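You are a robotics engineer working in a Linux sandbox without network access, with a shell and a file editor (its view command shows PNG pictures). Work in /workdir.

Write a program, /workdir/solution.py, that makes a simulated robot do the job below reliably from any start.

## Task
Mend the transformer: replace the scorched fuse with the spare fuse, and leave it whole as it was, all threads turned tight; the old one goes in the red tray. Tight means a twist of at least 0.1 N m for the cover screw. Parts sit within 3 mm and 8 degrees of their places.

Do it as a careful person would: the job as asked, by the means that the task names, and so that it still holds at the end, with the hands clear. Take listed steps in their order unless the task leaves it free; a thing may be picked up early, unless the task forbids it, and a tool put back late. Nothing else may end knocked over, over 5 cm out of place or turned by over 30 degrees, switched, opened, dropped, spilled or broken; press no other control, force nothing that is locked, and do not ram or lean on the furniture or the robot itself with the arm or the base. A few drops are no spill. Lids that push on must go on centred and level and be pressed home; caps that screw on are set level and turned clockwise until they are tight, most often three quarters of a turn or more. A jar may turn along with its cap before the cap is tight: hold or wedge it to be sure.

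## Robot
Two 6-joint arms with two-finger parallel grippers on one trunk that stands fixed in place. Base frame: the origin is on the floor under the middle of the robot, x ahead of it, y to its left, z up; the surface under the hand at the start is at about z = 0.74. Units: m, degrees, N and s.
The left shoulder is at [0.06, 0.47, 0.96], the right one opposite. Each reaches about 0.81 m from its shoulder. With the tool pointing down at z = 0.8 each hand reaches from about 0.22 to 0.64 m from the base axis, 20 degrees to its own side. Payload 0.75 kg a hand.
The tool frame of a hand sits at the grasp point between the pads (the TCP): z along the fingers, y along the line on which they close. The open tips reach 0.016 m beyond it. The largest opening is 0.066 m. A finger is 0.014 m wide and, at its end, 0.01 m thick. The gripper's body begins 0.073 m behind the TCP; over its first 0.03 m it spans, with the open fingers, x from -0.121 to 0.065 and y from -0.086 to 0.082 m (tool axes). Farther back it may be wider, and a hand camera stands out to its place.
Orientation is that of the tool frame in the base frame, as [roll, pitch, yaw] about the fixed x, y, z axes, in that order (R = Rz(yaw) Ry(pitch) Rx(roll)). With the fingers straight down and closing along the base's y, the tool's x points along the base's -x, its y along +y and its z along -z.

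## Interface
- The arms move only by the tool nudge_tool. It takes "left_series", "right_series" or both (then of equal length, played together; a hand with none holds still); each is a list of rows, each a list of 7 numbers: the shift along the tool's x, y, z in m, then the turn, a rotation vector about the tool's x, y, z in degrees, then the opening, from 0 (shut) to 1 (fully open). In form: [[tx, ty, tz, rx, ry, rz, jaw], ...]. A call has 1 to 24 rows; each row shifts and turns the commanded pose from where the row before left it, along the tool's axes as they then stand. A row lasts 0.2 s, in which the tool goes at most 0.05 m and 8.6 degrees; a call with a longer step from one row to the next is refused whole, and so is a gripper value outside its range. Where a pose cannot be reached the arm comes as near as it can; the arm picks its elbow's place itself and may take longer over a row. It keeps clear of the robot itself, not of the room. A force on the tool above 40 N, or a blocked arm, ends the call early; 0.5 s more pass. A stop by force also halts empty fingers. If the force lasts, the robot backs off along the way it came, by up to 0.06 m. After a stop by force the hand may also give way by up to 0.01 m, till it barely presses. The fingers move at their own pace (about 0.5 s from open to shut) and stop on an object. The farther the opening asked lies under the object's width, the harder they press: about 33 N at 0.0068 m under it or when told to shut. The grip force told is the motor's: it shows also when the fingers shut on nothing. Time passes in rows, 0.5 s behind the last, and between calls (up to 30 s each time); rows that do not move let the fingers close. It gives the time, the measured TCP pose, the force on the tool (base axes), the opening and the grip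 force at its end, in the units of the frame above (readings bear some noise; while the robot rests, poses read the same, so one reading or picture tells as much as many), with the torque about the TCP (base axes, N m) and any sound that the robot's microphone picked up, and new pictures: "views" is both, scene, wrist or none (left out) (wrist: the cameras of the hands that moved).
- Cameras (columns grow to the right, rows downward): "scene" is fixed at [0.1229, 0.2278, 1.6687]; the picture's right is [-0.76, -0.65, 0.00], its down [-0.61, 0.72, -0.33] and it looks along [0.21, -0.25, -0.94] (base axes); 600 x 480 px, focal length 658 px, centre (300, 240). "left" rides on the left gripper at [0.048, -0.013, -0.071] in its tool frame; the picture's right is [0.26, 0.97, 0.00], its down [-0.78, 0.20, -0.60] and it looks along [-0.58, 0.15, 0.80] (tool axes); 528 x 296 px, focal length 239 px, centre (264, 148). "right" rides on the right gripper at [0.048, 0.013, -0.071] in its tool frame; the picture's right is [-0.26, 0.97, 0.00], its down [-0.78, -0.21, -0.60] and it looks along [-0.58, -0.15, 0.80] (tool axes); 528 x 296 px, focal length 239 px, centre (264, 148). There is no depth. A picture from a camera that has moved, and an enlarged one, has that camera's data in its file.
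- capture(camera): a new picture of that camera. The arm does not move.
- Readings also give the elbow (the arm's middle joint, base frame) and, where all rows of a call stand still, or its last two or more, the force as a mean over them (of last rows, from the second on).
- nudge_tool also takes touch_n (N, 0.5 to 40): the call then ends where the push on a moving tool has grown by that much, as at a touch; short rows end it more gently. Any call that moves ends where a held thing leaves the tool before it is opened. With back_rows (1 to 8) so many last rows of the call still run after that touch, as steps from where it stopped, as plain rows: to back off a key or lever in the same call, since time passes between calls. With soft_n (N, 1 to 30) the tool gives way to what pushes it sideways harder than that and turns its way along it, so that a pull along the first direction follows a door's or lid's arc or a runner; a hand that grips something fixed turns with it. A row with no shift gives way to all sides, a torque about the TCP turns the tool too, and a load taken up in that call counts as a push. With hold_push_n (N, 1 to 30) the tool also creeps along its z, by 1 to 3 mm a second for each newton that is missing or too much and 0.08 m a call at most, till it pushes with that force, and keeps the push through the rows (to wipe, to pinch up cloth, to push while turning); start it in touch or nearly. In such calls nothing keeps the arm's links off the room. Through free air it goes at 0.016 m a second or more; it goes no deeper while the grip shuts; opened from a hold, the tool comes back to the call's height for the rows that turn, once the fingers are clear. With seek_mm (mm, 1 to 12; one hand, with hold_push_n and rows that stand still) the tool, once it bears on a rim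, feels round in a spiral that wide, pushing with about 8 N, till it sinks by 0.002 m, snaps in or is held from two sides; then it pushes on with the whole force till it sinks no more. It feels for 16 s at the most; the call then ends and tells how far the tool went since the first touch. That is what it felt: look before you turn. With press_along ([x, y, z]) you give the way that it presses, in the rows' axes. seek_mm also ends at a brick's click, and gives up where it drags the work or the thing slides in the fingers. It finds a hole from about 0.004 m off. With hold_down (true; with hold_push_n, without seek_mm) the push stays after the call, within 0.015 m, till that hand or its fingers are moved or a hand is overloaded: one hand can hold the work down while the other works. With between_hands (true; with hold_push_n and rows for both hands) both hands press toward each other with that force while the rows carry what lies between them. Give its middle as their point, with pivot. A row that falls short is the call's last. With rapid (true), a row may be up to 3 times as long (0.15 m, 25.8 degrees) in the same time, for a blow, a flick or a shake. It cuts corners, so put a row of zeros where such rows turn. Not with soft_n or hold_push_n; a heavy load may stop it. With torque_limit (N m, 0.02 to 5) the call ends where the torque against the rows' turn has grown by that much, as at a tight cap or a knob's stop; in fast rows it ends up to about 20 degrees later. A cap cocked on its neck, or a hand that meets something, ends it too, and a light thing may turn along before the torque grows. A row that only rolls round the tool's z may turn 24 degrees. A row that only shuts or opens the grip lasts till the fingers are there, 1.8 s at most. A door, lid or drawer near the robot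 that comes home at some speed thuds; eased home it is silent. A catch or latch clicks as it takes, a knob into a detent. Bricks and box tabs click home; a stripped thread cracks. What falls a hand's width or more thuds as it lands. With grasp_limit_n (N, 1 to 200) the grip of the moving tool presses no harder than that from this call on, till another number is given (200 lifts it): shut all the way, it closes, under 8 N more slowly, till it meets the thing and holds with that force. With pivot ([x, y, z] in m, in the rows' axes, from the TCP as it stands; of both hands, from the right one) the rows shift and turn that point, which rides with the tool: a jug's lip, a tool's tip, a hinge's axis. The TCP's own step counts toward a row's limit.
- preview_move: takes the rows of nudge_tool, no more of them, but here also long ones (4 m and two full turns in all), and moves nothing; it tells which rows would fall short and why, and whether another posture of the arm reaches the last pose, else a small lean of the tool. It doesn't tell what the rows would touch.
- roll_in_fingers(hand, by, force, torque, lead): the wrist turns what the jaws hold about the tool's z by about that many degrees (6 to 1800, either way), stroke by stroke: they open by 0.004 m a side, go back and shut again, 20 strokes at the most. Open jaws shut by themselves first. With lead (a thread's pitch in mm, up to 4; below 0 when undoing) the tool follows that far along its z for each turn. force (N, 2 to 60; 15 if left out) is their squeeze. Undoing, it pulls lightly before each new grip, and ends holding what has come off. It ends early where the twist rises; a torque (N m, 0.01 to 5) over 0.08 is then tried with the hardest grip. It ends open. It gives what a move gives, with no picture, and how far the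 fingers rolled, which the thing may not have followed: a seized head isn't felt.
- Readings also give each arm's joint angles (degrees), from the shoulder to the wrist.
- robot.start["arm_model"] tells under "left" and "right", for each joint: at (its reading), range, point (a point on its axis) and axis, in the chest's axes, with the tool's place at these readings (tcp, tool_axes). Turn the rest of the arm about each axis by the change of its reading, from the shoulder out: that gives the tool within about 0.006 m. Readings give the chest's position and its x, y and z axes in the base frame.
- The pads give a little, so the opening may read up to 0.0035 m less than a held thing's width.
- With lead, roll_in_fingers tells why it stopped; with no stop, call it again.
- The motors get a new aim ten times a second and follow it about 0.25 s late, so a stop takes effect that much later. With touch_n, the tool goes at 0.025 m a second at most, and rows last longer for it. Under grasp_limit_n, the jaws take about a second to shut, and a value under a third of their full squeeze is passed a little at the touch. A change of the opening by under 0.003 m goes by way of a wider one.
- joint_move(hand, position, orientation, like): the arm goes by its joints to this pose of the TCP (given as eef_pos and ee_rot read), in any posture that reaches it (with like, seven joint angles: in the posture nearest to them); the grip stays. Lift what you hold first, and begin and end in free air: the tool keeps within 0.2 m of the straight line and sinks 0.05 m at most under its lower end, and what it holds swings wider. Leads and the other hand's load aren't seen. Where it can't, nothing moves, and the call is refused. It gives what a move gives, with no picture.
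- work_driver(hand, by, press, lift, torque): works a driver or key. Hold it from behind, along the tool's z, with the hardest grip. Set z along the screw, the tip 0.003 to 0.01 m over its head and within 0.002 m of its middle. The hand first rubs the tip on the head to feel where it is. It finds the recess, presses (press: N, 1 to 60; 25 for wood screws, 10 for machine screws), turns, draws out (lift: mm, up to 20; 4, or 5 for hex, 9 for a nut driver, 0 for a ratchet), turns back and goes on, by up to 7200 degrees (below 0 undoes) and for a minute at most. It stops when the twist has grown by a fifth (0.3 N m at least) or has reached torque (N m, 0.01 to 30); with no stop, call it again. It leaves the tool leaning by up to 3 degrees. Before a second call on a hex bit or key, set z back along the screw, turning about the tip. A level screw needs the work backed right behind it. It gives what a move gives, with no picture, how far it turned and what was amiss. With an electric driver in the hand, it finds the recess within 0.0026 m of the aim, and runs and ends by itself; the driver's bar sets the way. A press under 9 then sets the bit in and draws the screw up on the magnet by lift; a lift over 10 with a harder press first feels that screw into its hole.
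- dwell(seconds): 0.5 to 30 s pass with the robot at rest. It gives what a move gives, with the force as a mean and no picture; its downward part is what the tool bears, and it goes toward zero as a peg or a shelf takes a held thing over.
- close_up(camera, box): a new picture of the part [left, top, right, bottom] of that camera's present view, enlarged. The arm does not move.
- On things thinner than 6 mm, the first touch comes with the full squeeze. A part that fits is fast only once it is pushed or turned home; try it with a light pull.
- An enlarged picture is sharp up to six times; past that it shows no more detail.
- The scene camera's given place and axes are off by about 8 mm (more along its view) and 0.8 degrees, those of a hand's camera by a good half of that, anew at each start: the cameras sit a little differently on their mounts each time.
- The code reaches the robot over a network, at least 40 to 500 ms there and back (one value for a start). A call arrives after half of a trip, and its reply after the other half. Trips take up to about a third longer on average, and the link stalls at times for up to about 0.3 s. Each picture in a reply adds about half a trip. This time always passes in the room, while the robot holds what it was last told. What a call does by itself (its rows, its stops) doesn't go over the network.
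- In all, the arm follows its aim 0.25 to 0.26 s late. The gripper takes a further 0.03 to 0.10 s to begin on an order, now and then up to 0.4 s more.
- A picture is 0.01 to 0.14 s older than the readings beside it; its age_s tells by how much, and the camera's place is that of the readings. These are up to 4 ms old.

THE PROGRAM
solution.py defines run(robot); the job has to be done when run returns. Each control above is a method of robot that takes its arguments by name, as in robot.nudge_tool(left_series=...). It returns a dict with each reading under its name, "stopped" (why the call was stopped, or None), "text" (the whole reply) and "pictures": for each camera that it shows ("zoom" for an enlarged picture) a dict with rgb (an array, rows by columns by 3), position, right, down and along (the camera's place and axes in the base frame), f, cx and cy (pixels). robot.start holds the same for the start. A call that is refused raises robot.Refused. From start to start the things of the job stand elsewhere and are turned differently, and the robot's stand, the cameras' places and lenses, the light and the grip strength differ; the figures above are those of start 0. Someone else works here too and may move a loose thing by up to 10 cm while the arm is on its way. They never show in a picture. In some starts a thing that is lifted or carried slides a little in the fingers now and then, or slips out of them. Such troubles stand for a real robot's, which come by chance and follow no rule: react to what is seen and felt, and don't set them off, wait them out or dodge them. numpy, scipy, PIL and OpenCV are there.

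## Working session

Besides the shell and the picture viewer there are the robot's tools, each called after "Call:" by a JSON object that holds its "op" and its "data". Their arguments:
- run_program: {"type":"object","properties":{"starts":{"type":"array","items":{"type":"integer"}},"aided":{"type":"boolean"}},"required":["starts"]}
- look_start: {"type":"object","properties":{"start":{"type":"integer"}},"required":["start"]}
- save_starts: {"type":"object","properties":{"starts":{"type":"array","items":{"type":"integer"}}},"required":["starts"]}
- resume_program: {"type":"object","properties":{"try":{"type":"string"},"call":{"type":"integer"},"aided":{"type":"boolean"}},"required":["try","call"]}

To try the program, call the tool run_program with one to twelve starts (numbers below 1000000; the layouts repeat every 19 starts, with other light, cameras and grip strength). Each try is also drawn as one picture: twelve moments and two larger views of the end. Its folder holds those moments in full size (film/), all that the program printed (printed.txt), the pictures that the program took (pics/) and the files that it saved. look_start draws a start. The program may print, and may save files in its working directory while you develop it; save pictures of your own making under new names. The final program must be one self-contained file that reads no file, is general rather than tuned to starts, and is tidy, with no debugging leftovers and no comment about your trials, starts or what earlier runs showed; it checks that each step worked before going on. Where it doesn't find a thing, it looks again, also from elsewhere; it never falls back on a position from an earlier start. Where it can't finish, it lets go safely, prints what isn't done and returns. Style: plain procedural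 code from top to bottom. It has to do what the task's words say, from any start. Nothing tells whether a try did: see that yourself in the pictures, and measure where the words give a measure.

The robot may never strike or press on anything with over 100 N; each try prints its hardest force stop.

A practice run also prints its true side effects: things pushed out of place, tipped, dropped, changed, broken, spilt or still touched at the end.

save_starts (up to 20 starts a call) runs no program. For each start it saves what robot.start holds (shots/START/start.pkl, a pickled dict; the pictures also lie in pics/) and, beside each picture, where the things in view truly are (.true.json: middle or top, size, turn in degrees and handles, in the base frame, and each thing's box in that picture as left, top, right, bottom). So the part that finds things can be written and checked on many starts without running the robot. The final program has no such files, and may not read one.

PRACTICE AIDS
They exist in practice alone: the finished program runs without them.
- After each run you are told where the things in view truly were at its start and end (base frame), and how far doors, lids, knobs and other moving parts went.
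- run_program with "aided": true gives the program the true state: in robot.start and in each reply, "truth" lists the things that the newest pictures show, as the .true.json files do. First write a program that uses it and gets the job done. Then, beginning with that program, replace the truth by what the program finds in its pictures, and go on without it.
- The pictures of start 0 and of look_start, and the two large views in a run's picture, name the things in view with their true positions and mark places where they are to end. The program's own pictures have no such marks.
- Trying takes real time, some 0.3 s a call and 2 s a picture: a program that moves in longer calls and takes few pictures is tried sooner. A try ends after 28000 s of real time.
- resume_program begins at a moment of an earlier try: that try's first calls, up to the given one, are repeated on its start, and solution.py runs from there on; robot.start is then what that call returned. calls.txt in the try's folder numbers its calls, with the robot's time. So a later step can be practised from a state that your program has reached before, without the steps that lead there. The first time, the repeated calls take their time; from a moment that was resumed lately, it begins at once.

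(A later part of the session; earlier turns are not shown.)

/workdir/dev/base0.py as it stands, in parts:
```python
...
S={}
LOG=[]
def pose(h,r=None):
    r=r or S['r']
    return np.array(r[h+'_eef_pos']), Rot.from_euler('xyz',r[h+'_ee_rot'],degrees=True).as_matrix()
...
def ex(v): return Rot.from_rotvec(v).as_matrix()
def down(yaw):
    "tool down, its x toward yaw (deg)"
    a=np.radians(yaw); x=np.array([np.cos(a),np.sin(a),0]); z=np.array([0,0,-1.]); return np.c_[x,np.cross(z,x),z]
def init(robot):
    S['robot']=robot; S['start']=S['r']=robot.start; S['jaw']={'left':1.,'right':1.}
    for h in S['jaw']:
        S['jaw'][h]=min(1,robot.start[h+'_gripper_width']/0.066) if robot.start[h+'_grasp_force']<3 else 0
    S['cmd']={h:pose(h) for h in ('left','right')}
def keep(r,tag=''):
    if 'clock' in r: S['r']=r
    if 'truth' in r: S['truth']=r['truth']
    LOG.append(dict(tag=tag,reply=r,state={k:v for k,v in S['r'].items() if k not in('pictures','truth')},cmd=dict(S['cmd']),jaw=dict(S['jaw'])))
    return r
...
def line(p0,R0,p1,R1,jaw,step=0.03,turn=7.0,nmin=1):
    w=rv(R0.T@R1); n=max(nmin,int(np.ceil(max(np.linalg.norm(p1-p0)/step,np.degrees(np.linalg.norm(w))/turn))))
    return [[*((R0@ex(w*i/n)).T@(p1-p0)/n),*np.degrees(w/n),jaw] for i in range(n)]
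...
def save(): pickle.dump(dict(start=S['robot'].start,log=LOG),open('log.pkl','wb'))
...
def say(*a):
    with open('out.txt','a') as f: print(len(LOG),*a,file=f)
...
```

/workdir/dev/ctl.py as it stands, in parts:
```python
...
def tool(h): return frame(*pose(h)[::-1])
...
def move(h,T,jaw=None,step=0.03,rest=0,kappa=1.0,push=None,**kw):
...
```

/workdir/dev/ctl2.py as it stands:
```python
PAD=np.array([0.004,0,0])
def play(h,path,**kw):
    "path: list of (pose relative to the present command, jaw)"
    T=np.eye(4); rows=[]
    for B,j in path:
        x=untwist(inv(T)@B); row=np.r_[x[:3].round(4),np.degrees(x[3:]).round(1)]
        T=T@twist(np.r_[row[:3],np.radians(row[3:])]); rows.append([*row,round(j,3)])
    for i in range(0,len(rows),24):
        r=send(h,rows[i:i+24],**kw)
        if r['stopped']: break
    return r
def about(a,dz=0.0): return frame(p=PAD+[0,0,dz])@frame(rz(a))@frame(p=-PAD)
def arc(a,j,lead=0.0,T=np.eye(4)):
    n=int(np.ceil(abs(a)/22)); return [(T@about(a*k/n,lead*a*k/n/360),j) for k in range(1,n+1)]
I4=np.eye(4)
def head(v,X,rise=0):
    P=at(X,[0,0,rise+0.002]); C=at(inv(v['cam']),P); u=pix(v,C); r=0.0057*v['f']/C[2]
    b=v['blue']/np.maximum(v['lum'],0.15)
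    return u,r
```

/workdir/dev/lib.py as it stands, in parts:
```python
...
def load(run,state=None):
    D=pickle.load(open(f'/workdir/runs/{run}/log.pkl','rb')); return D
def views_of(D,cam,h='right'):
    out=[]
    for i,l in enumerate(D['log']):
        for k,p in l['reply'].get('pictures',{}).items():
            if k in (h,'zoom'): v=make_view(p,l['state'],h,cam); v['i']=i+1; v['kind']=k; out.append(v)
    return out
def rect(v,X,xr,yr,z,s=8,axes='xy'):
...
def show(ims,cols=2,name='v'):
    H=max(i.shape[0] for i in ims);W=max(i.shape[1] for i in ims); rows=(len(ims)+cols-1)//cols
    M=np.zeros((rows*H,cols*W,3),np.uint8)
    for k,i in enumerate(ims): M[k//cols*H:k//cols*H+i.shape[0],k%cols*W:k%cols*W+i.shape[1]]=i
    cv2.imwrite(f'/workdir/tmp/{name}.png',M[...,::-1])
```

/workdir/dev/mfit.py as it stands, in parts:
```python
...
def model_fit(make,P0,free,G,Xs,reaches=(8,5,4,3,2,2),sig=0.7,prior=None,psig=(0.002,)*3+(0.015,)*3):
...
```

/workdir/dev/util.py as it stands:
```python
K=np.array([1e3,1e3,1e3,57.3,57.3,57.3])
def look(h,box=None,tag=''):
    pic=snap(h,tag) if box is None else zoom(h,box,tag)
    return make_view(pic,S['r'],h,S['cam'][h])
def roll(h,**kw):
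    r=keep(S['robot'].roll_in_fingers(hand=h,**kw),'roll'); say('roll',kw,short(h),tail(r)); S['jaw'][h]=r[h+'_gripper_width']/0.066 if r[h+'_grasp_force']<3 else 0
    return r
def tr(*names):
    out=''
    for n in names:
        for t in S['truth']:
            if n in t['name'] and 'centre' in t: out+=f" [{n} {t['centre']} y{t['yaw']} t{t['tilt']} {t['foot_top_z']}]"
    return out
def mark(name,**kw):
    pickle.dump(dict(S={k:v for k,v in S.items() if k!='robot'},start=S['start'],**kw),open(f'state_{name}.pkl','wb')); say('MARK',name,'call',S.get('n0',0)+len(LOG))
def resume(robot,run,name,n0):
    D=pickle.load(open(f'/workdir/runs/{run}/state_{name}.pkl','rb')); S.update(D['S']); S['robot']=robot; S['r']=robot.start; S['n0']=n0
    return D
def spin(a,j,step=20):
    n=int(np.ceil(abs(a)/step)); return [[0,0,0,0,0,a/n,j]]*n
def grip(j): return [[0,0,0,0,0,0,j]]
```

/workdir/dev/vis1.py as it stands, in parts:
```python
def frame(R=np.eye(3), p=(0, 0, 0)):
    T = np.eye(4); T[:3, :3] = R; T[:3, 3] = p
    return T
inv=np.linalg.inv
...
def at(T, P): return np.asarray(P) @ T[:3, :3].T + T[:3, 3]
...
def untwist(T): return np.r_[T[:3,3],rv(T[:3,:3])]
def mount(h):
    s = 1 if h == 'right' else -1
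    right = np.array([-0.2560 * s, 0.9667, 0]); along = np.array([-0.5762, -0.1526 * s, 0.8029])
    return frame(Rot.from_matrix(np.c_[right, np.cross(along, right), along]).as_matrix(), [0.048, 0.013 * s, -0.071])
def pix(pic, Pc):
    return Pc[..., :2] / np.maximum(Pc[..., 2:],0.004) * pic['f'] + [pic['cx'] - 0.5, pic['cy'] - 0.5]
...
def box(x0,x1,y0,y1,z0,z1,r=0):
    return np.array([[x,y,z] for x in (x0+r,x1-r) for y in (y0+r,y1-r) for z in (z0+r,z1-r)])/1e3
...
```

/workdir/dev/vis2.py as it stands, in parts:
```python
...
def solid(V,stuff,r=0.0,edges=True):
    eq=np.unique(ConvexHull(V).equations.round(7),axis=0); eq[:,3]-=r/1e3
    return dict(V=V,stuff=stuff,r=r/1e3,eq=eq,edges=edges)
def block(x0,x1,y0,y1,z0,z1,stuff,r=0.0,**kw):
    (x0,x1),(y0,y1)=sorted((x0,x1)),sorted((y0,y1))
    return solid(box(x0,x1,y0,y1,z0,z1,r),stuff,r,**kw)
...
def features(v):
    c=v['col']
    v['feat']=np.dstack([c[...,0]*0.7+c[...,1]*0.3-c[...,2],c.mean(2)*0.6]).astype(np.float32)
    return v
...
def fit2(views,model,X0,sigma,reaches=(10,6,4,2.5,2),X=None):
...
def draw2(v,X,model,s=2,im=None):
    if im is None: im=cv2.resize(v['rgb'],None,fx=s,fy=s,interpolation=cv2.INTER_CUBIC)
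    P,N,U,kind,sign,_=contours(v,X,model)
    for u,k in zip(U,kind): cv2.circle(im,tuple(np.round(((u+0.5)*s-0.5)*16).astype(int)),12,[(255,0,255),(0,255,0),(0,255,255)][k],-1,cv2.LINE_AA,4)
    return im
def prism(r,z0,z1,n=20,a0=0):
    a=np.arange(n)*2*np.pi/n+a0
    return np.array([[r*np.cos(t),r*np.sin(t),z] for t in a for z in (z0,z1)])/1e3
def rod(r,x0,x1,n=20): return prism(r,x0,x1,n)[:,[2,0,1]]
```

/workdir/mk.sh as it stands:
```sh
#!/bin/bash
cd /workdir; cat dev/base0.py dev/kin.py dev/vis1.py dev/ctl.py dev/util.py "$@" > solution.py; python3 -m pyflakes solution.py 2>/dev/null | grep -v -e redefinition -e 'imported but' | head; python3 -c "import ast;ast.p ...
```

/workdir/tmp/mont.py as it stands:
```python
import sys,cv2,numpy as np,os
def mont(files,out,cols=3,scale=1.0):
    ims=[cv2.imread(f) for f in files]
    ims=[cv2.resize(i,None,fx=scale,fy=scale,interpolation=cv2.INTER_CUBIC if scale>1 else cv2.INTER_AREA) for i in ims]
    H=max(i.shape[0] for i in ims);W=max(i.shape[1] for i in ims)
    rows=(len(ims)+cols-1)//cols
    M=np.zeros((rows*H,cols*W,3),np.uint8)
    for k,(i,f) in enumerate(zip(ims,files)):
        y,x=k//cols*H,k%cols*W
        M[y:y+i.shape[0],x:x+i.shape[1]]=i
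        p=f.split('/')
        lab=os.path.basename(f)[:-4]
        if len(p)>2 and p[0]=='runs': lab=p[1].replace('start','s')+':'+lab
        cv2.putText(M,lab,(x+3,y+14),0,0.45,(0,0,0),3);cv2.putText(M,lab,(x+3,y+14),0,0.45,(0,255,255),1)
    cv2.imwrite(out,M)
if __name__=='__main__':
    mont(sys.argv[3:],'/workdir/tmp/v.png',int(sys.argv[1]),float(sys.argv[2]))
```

View /workdir/tmp/v.png

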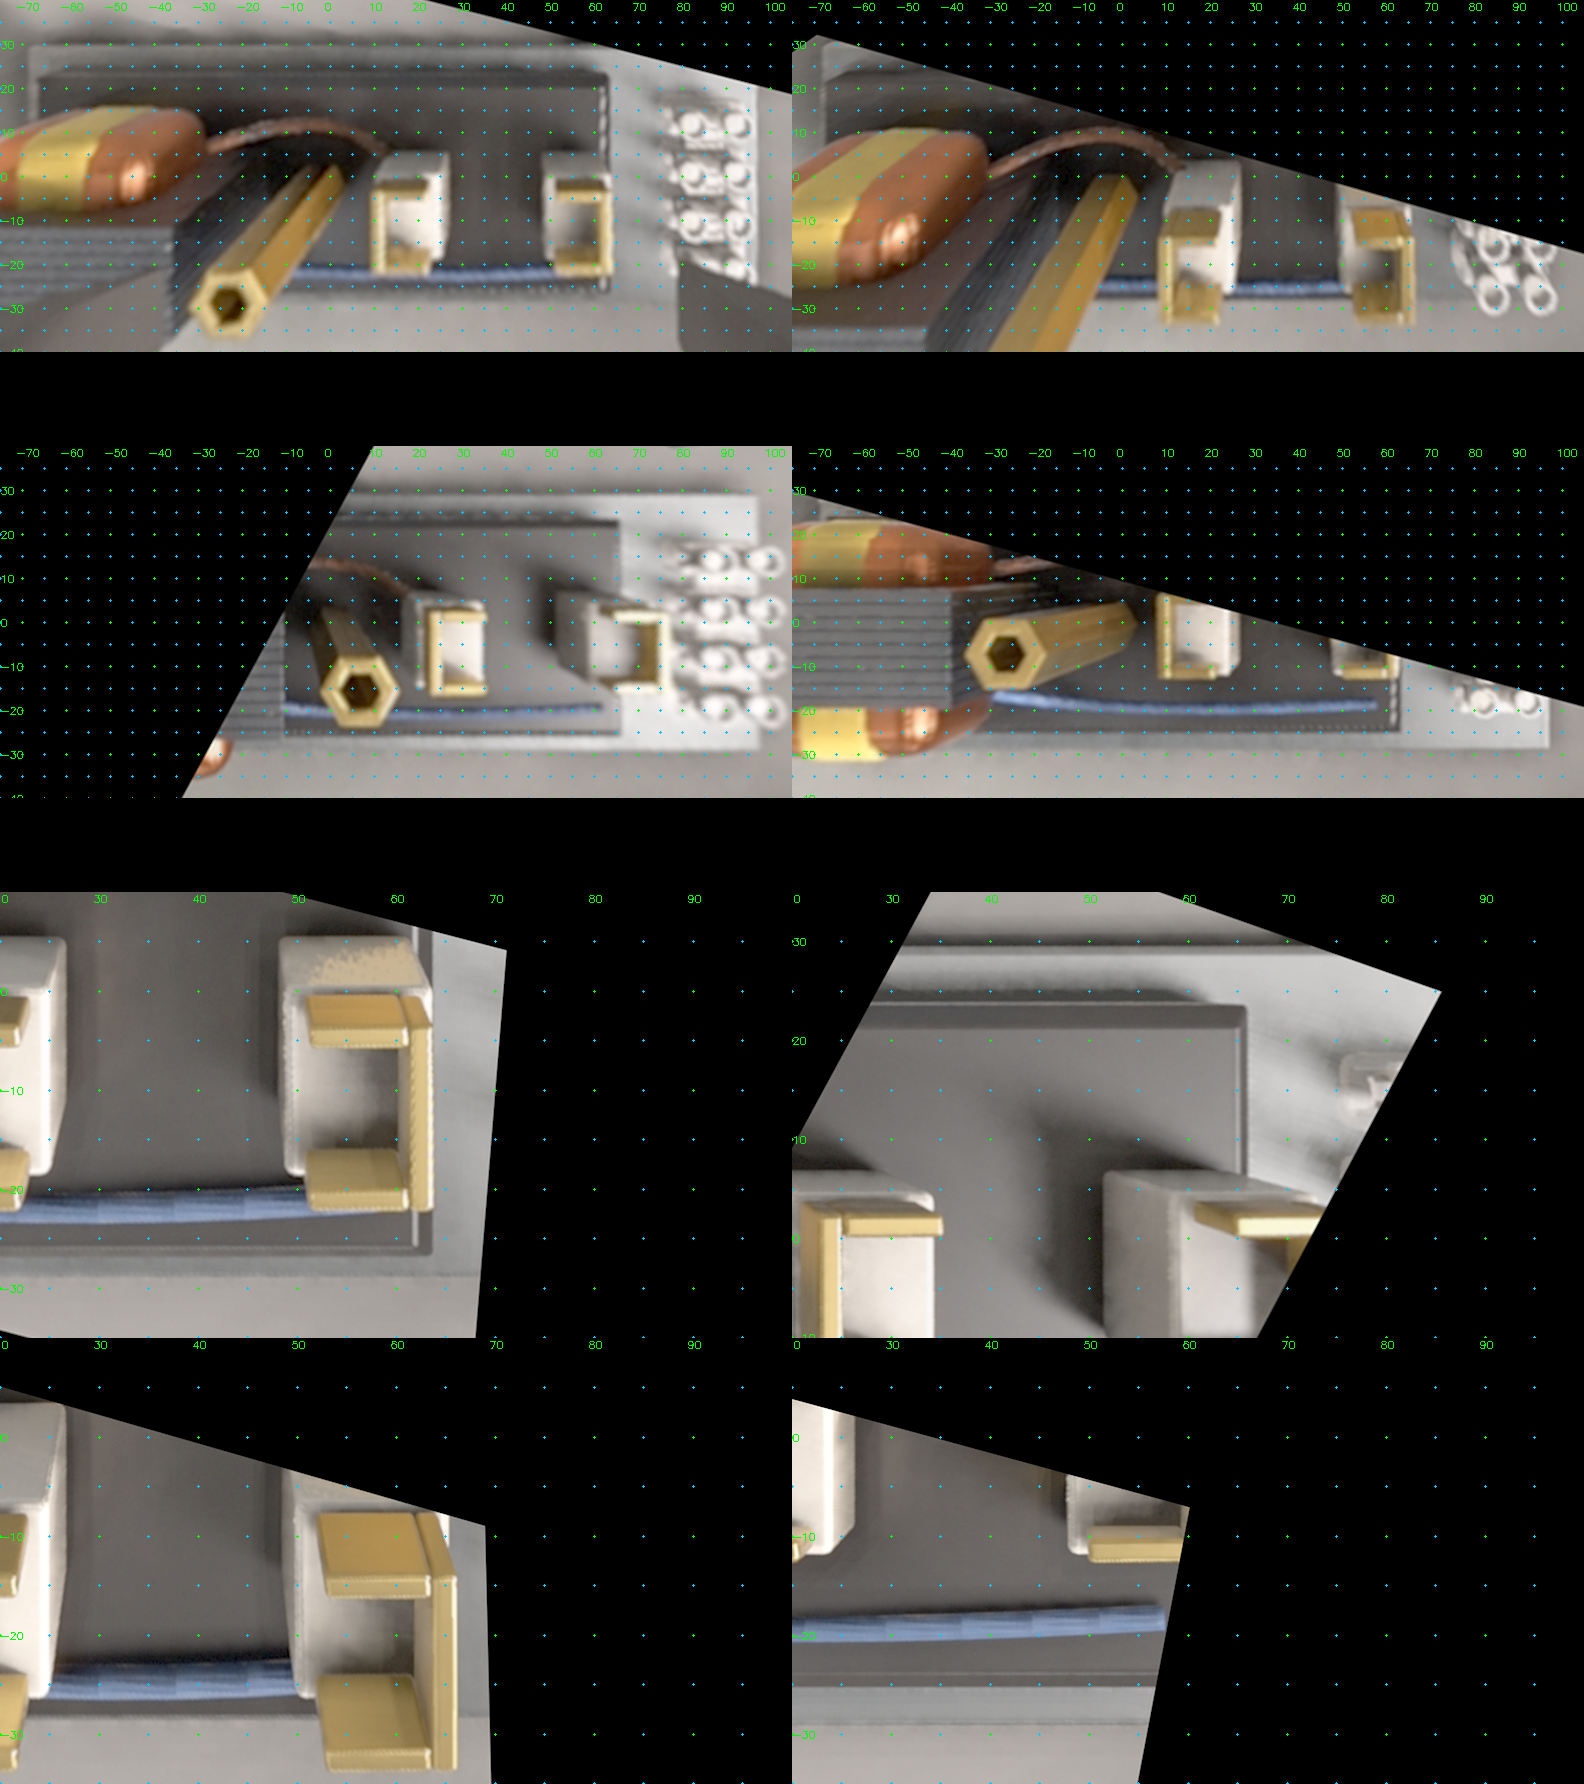

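```bash
cd /workdir; cat > dev/a12.py <<'EOF'
exec(open('/workdir/dev/lib.py').read()); exec(open('/workdir/dev/vis2.py').read()); exec(open('/workdir/dev/mfit.py').read())
p,Xs=pickle.load(open('tmp/basep2.pkl','rb'))
G,_=pickle.load(open('tmp/basefit.pkl','rb')); G=[[features(v) for v in g] for g in G[:6]]
def base(p):
    g=type('o',(),p)
    m=[block(g.px0,g.px1,-g.py,g.py,-60,g.pz,'plate',0.3),solid(np.r_[box(-g.fx,g.fx,-g.fy,g.fy,g.pz-0.01,g.cz),box(-g.fx+g.ch,g.fx-g.ch,-g.fy+g.ch,g.fy-g.ch,g.fz,g.fz)[::2]],'black'),solid(prism(g.sr,g.fz-.01,g.sz,6,0),'brass'),
       block(g.lx0,g.lx1,-g.ly,g.ly,g.fz-.01,g.lz,'iron')]
    for s in (1,-1):
        m+=[block(g.c+s*g.pi,g.c+s*g.po,-g.pw,g.pw,g.fz-.6,g.ptop,'white',0.6),block(g.c+s*g.wo,g.c+s*g.we,-g.wy1,g.wy1,g.ptop-.3,g.wz,'brass',0.3)]
        m+=[block(g.c+s*g.wi,g.c+s*(g.wo+.5),t*g.wy0,t*g.wy1,g.ptop-.3,g.wz,'brass',0.3) for t in (1,-1)]
    m+=[block(-53,-17,-21,21,-45,-17,'copper',6,edges=False),block(73,92,-22,22,-55,-42,'white',edges=False)]
    return m
p.update(fx=62.5,fy=23.6,cz=-49,ch=1.6,fz=-47)
free=[k for k in p if k not in ('px0','px1','py','sz','pz','fx0','fx1','ez')]
p,Xs=model_fit(base,p,free,G,Xs,(4,3,3,2,2),psig=(0.002,)*3+(0.02,)*3)
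M=base(p)
for g,X1 in zip(G,Xs): print(untwist(inv(Xs[0])@X1)*K,fit2(g,M,X1,[0.003]*3+[0.02]*3,(2,2))[2:])
D=load('012_start4'); st=pickle.load(open('runs/012_start4/state_aside.pkl','rb')); X=st['X']; cam=st['S']['cam']['right']
V=[features(v) for v in views_of(D,cam) if v['i']>13]; G2=[V[i:i+2] for i in range(0,10,2)]
Mf=M+[solid(rod(5,p['c']-19,p['c']+19)+[0,0,-0.028],'burnt',edges=False)]
ims=[]
for g in G2:
    X1,cov,q,n=fit2(g,Mf,X,[0.004]*3+[0.03]*3); print(untwist(inv(X)@X1)*K,q,n); ims.append(draw2(g[1],X1,Mf,1.5))
    ims.append(rect(g[1],X1,(10,65),(-14,14),-28,s=14))
show(ims[2:8],2)
EOF
time python3 dev/a12.py
```

```text
{'fy': 23.55, 'fz': -47.04, 'c': 37.48, 'pi': 10.18, 'po': 22.78, 'pw': 8.08, 'ptop': -32.95, 'wi': 11.83, 'wo': 19.86, 'we': 21.75, 'wy0': 5.65, 'wy1': 7.52, 'wz': -26.31, 'sr': 5.7, 'lx0': -57.59, 'lx1': -11.24, 'ly': 9.06, 'lz': -7.93, 'fx': 62.55, 'cz': -49.16, 'ch': 2.22} rms 0.25821768047661076
[ 0.  0.  0.  0.  0. -0.] (np.float64(0.922509225092251), 1084)
[ 0.44 -0.06 -1.35 -0.18  0.03  0.26] (np.float64(0.9303534303534303), 962)
[-0.25 -0.24 -0.2   0.21  0.36 -0.09] (np.float64(0.7810331534309946), 1297)
[ 0.23 -0.7  -0.12 -0.18  0.58 -0.06] (np.float64(0.8004827031375704), 1243)
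[-2.2   2.77  1.25  0.58  1.03 -1.02] (np.float64(0.8782104391052196), 1207)
[ 0.18 -0.33 -0.69 -0.05  0.16 -0.1 ] (np.float64(0.894456289978678), 938)
[-1.42 -0.6   0.65  1.65 -0.59  0.02] 0.8583850931677018 805
[-0.36  0.97  0.71  1.54 -0.45 -0.18] 0.8474399164054337 957
[-1.1  -0.72  0.45  2.02 -0.17 -0.21] 0.6927194860813705 934
[-0.25 -0.14  0.27  1.14 -0.08  0.01] 0.7937569676700111 897
[ 0.52 -0.69 -0.38  1.54  0.62  0.35] 0.8012939001848429 1082
real	0m22.804s
user	0m26.893s
sys	0m0.493s
```

View /workdir/tmp/v.png

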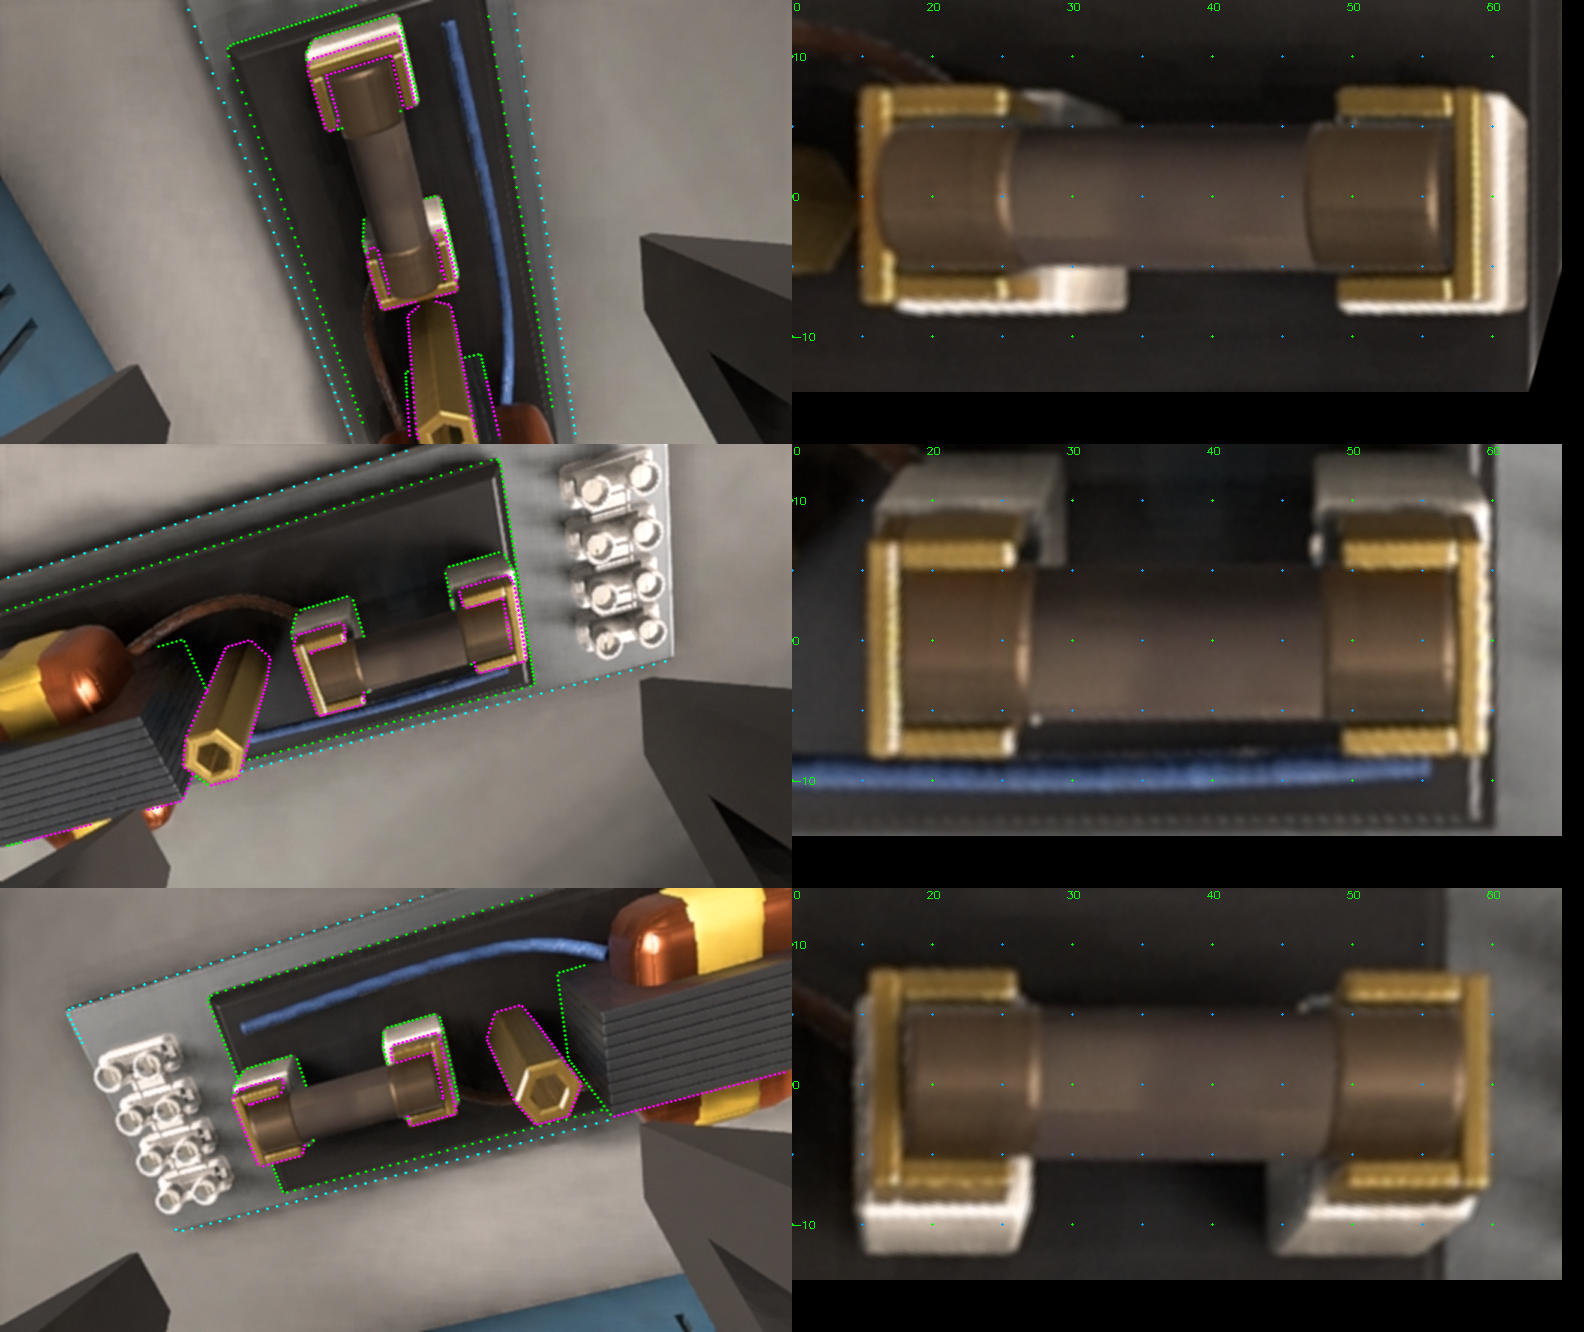

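```bash
cd /workdir; cat > dev/e10.py <<'EOF'
def zoom_at(h,P,half):
    T=inv(tool(h)@S['cam'][h]); u=pix(dict(f=239.3,cx=264,cy=148),at(T,P)); w=half; hh=half*296/528
    x=np.clip(u[0],w,528-w); y=np.clip(u[1],hh,296-hh)
    return look(h,[x-w,y-hh,x+w,y+hh],tag=h)
def both(TL,TR,**kw):
    rows={}
    n=max(len(line(*S['cmd'][h],T[:3,3],T[:3,:3],1,0.045,8)) for h,T in (('left',TL),('right',TR)))
    for h,T in (('left',TL),('right',TR)):
        rows[h+'_series']=[[float(x) for x in r] for r in line(*S['cmd'][h],T[:3,3],T[:3,:3],1,0.045,8,n)]+[[0,0,0,0,0,0,1]]; S['cmd'][h]=(T[:3,3],T[:3,:3])
    return keep(S['robot'].nudge_tool(**rows,**kw),'both')
def run(robot):
    init(robot)
    S['cam']={h:mount(h) for h in('left','right')}
    up=lambda h: frame(pose(h)[1],np.r_[pose(h)[0][:2],max(1.06,pose(h)[0][2])])
    both(up('left'),up('right'))
    R=ex([0,np.radians(22),0])@down(180)
    both(frame(R,[0.3,0.06,1.08]),frame(R,[0.3,-0.33,1.08]),views='wrist')
    both(frame(R,[0.3,0.24,1.08]),frame(R,[0.3,-0.15,1.08]),views='both')
    T={}
    for l in [dict(reply=robot.start)]+LOG:
        for t in l['reply'].get('truth',[]):
            if 'centre' in t: T[t['name']]=t
    pickle.dump(T,open('truth.pkl','wb'))
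    c=T['blue transformer cover']; C=np.array(c['centre'][:2]+[0.8]); az=np.degrees(np.arctan2(C[1]+0.47,C[0]-0.06))
    both(frame(down(180),[0.25,0.35,1.05]),frame(down(180+az),[C[0],C[1],1.0]),views='wrist')
    for sgn in (1,-1):
        r=robot.preview_move(right_series=[[0,0,0.183,0,0,0,1]]+[[0,0,0,0,0,sgn*15,1]]*11); say('preview',sgn,r['text'][:400].replace('\n',' | '))
    move('right',frame(down(180+az),C+[0,0,0.09]),rest=1,views='wrist',tag='cover')
    move('right',frame(down(180+az),C+[0,0,0.22]))
    move('right',frame(down(180),[0.3,-0.35,1.05]))
    f=T['spare fuse']; F=np.array(f['centre']); h='left' if np.hypot(F[0]-0.06,F[1]-0.47)<0.59 else 'right'
    y=f['yaw']+(180 if h=='left' else 0)
    move(h,frame(down(180),[F[0],F[1],1.02])); move(h,frame(down(y),[F[0],F[1],0.95]))
    move(h,frame(down(y),F+[0,0,0.10]),rest=1,views='wrist',tag='rest')
    move(h,frame(down(y),F+[0,0,0.04]),rest=2,views='wrist',tag='rest'); zoom_at(h,F,100)
    save()
EOF
./mk.sh dev/ctl2.py dev/e10.py
```

```text
(no output)
```

Call:
{"op": "run_program", "data": {"starts": [35,24], "aided": true}}

```text
start 35: the program ran to its end; ended at 24 s after 14 calls; force stops 0; side effects: none; picture: runs/015_start35/film.png
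truly, at the start (base frame, m): transformer base middle [0.228, -0.049, 0.768], turned -83.0 degrees; blue transformer cover middle [0.226, -0.036, 0.772], turned -83.0 degrees; spare fuse middle [0.382, 0.23, 0.764], turned -110.0 degrees; cover screw middle [0.226, -0.036, 0.796], turned -83.0 degrees; red tray top [0.371, 0.047, 0.744], turned -148.0 degrees; wooden tool stand middle [0.298, -0.248, 0.773], turned -71.0 degrees; red tray middle [0.371, 0.047, 0.752], turned -148.0 degrees; wooden fuse rest middle [0.376, 0.213, 0.751], turned -110.0 degrees; transformer leaflet middle [0.602, 0.091, 0.873], turned -96.0 degrees
truly, at the end (base frame, m): transformer base middle [0.228, -0.049, 0.768], turned -83.0 degrees; blue transformer cover middle [0.226, -0.036, 0.772], turned -83.0 degrees; spare fuse middle [0.382, 0.23, 0.764], turned -110.0 degrees; cover screw middle [0.226, -0.036, 0.796], turned -83.0 degrees; red tray top [0.371, 0.047, 0.744], turned -148.0 degrees; wooden fuse rest middle [0.376, 0.213, 0.751], turned -110.0 degrees; red tray middle [0.371, 0.047, 0.752], turned -148.0 degrees; orange screwdriver middle [0.299, -0.253, 0.85], turned -77.0 degrees; transformer leaflet middle [0.602, 0.091, 0.873], turned -96.0 degrees; wooden tool stand middle [0.298, -0.248, 0.773], turned -71.0 degrees; roll of paper tape middle [0.72, 0.43, 0.752], turned -90.0 degrees

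start 24: the program ran to its end; ended at 28 s after 14 calls; force stops 0; side effects: none; picture: runs/015_start24/film.png
truly, at the start (base frame, m): transformer base middle [0.529, -0.142, 0.768], turned -79.0 degrees; blue transformer cover middle [0.526, -0.128, 0.772], turned -79.0 degrees; spare fuse middle [0.369, 0.029, 0.764], turned -69.0 degrees; cover screw middle [0.526, -0.128, 0.796], turned -79.0 degrees; red tray top [0.54, 0.08, 0.744], turned -90.0 degrees; orange screwdriver middle [0.43, -0.324, 0.85], turned -134.0 degrees; wooden fuse rest middle [0.376, 0.013, 0.751], turned -69.0 degrees; wooden tool stand middle [0.433, -0.32, 0.773], turned -128.0 degrees; red tray middle [0.54, 0.08, 0.752], turned -90.0 degrees
truly, at the end (base frame, m): transformer base middle [0.529, -0.142, 0.768], turned -79.0 degrees; blue transformer cover middle [0.526, -0.128, 0.772], turned -79.0 degrees; spare fuse middle [0.369, 0.029, 0.764], turned -69.0 degrees; red tray top [0.54, 0.08, 0.744], turned -90.0 degrees; wooden fuse rest middle [0.376, 0.013, 0.751], turned -69.0 degrees; red tray middle [0.54, 0.08, 0.752], turned -90.0 degrees; orange screwdriver middle [0.43, -0.324, 0.85], turned -134.0 degrees; wooden tool stand middle [0.433, -0.32, 0.773], turned -128.0 degrees; transformer leaflet middle [0.792, -0.016, 0.873], turned -89.0 degrees
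```

```bash
cd /workdir; cat runs/015*/out.txt | cut -c1-500; python3 tmp/mont.py 3 1.0 $(ls runs/015_start35/pics/*.png | grep -v -e 000_ -e scene) $(ls runs/015_start24/pics/*.png | grep -v -e 000_ -e scene| head -4)
```

```text
4 preview 1 every row is in reach
4 preview -1 every row is in reach
4 preview 1 every row is in reach
4 preview -1 every row is in reach
```

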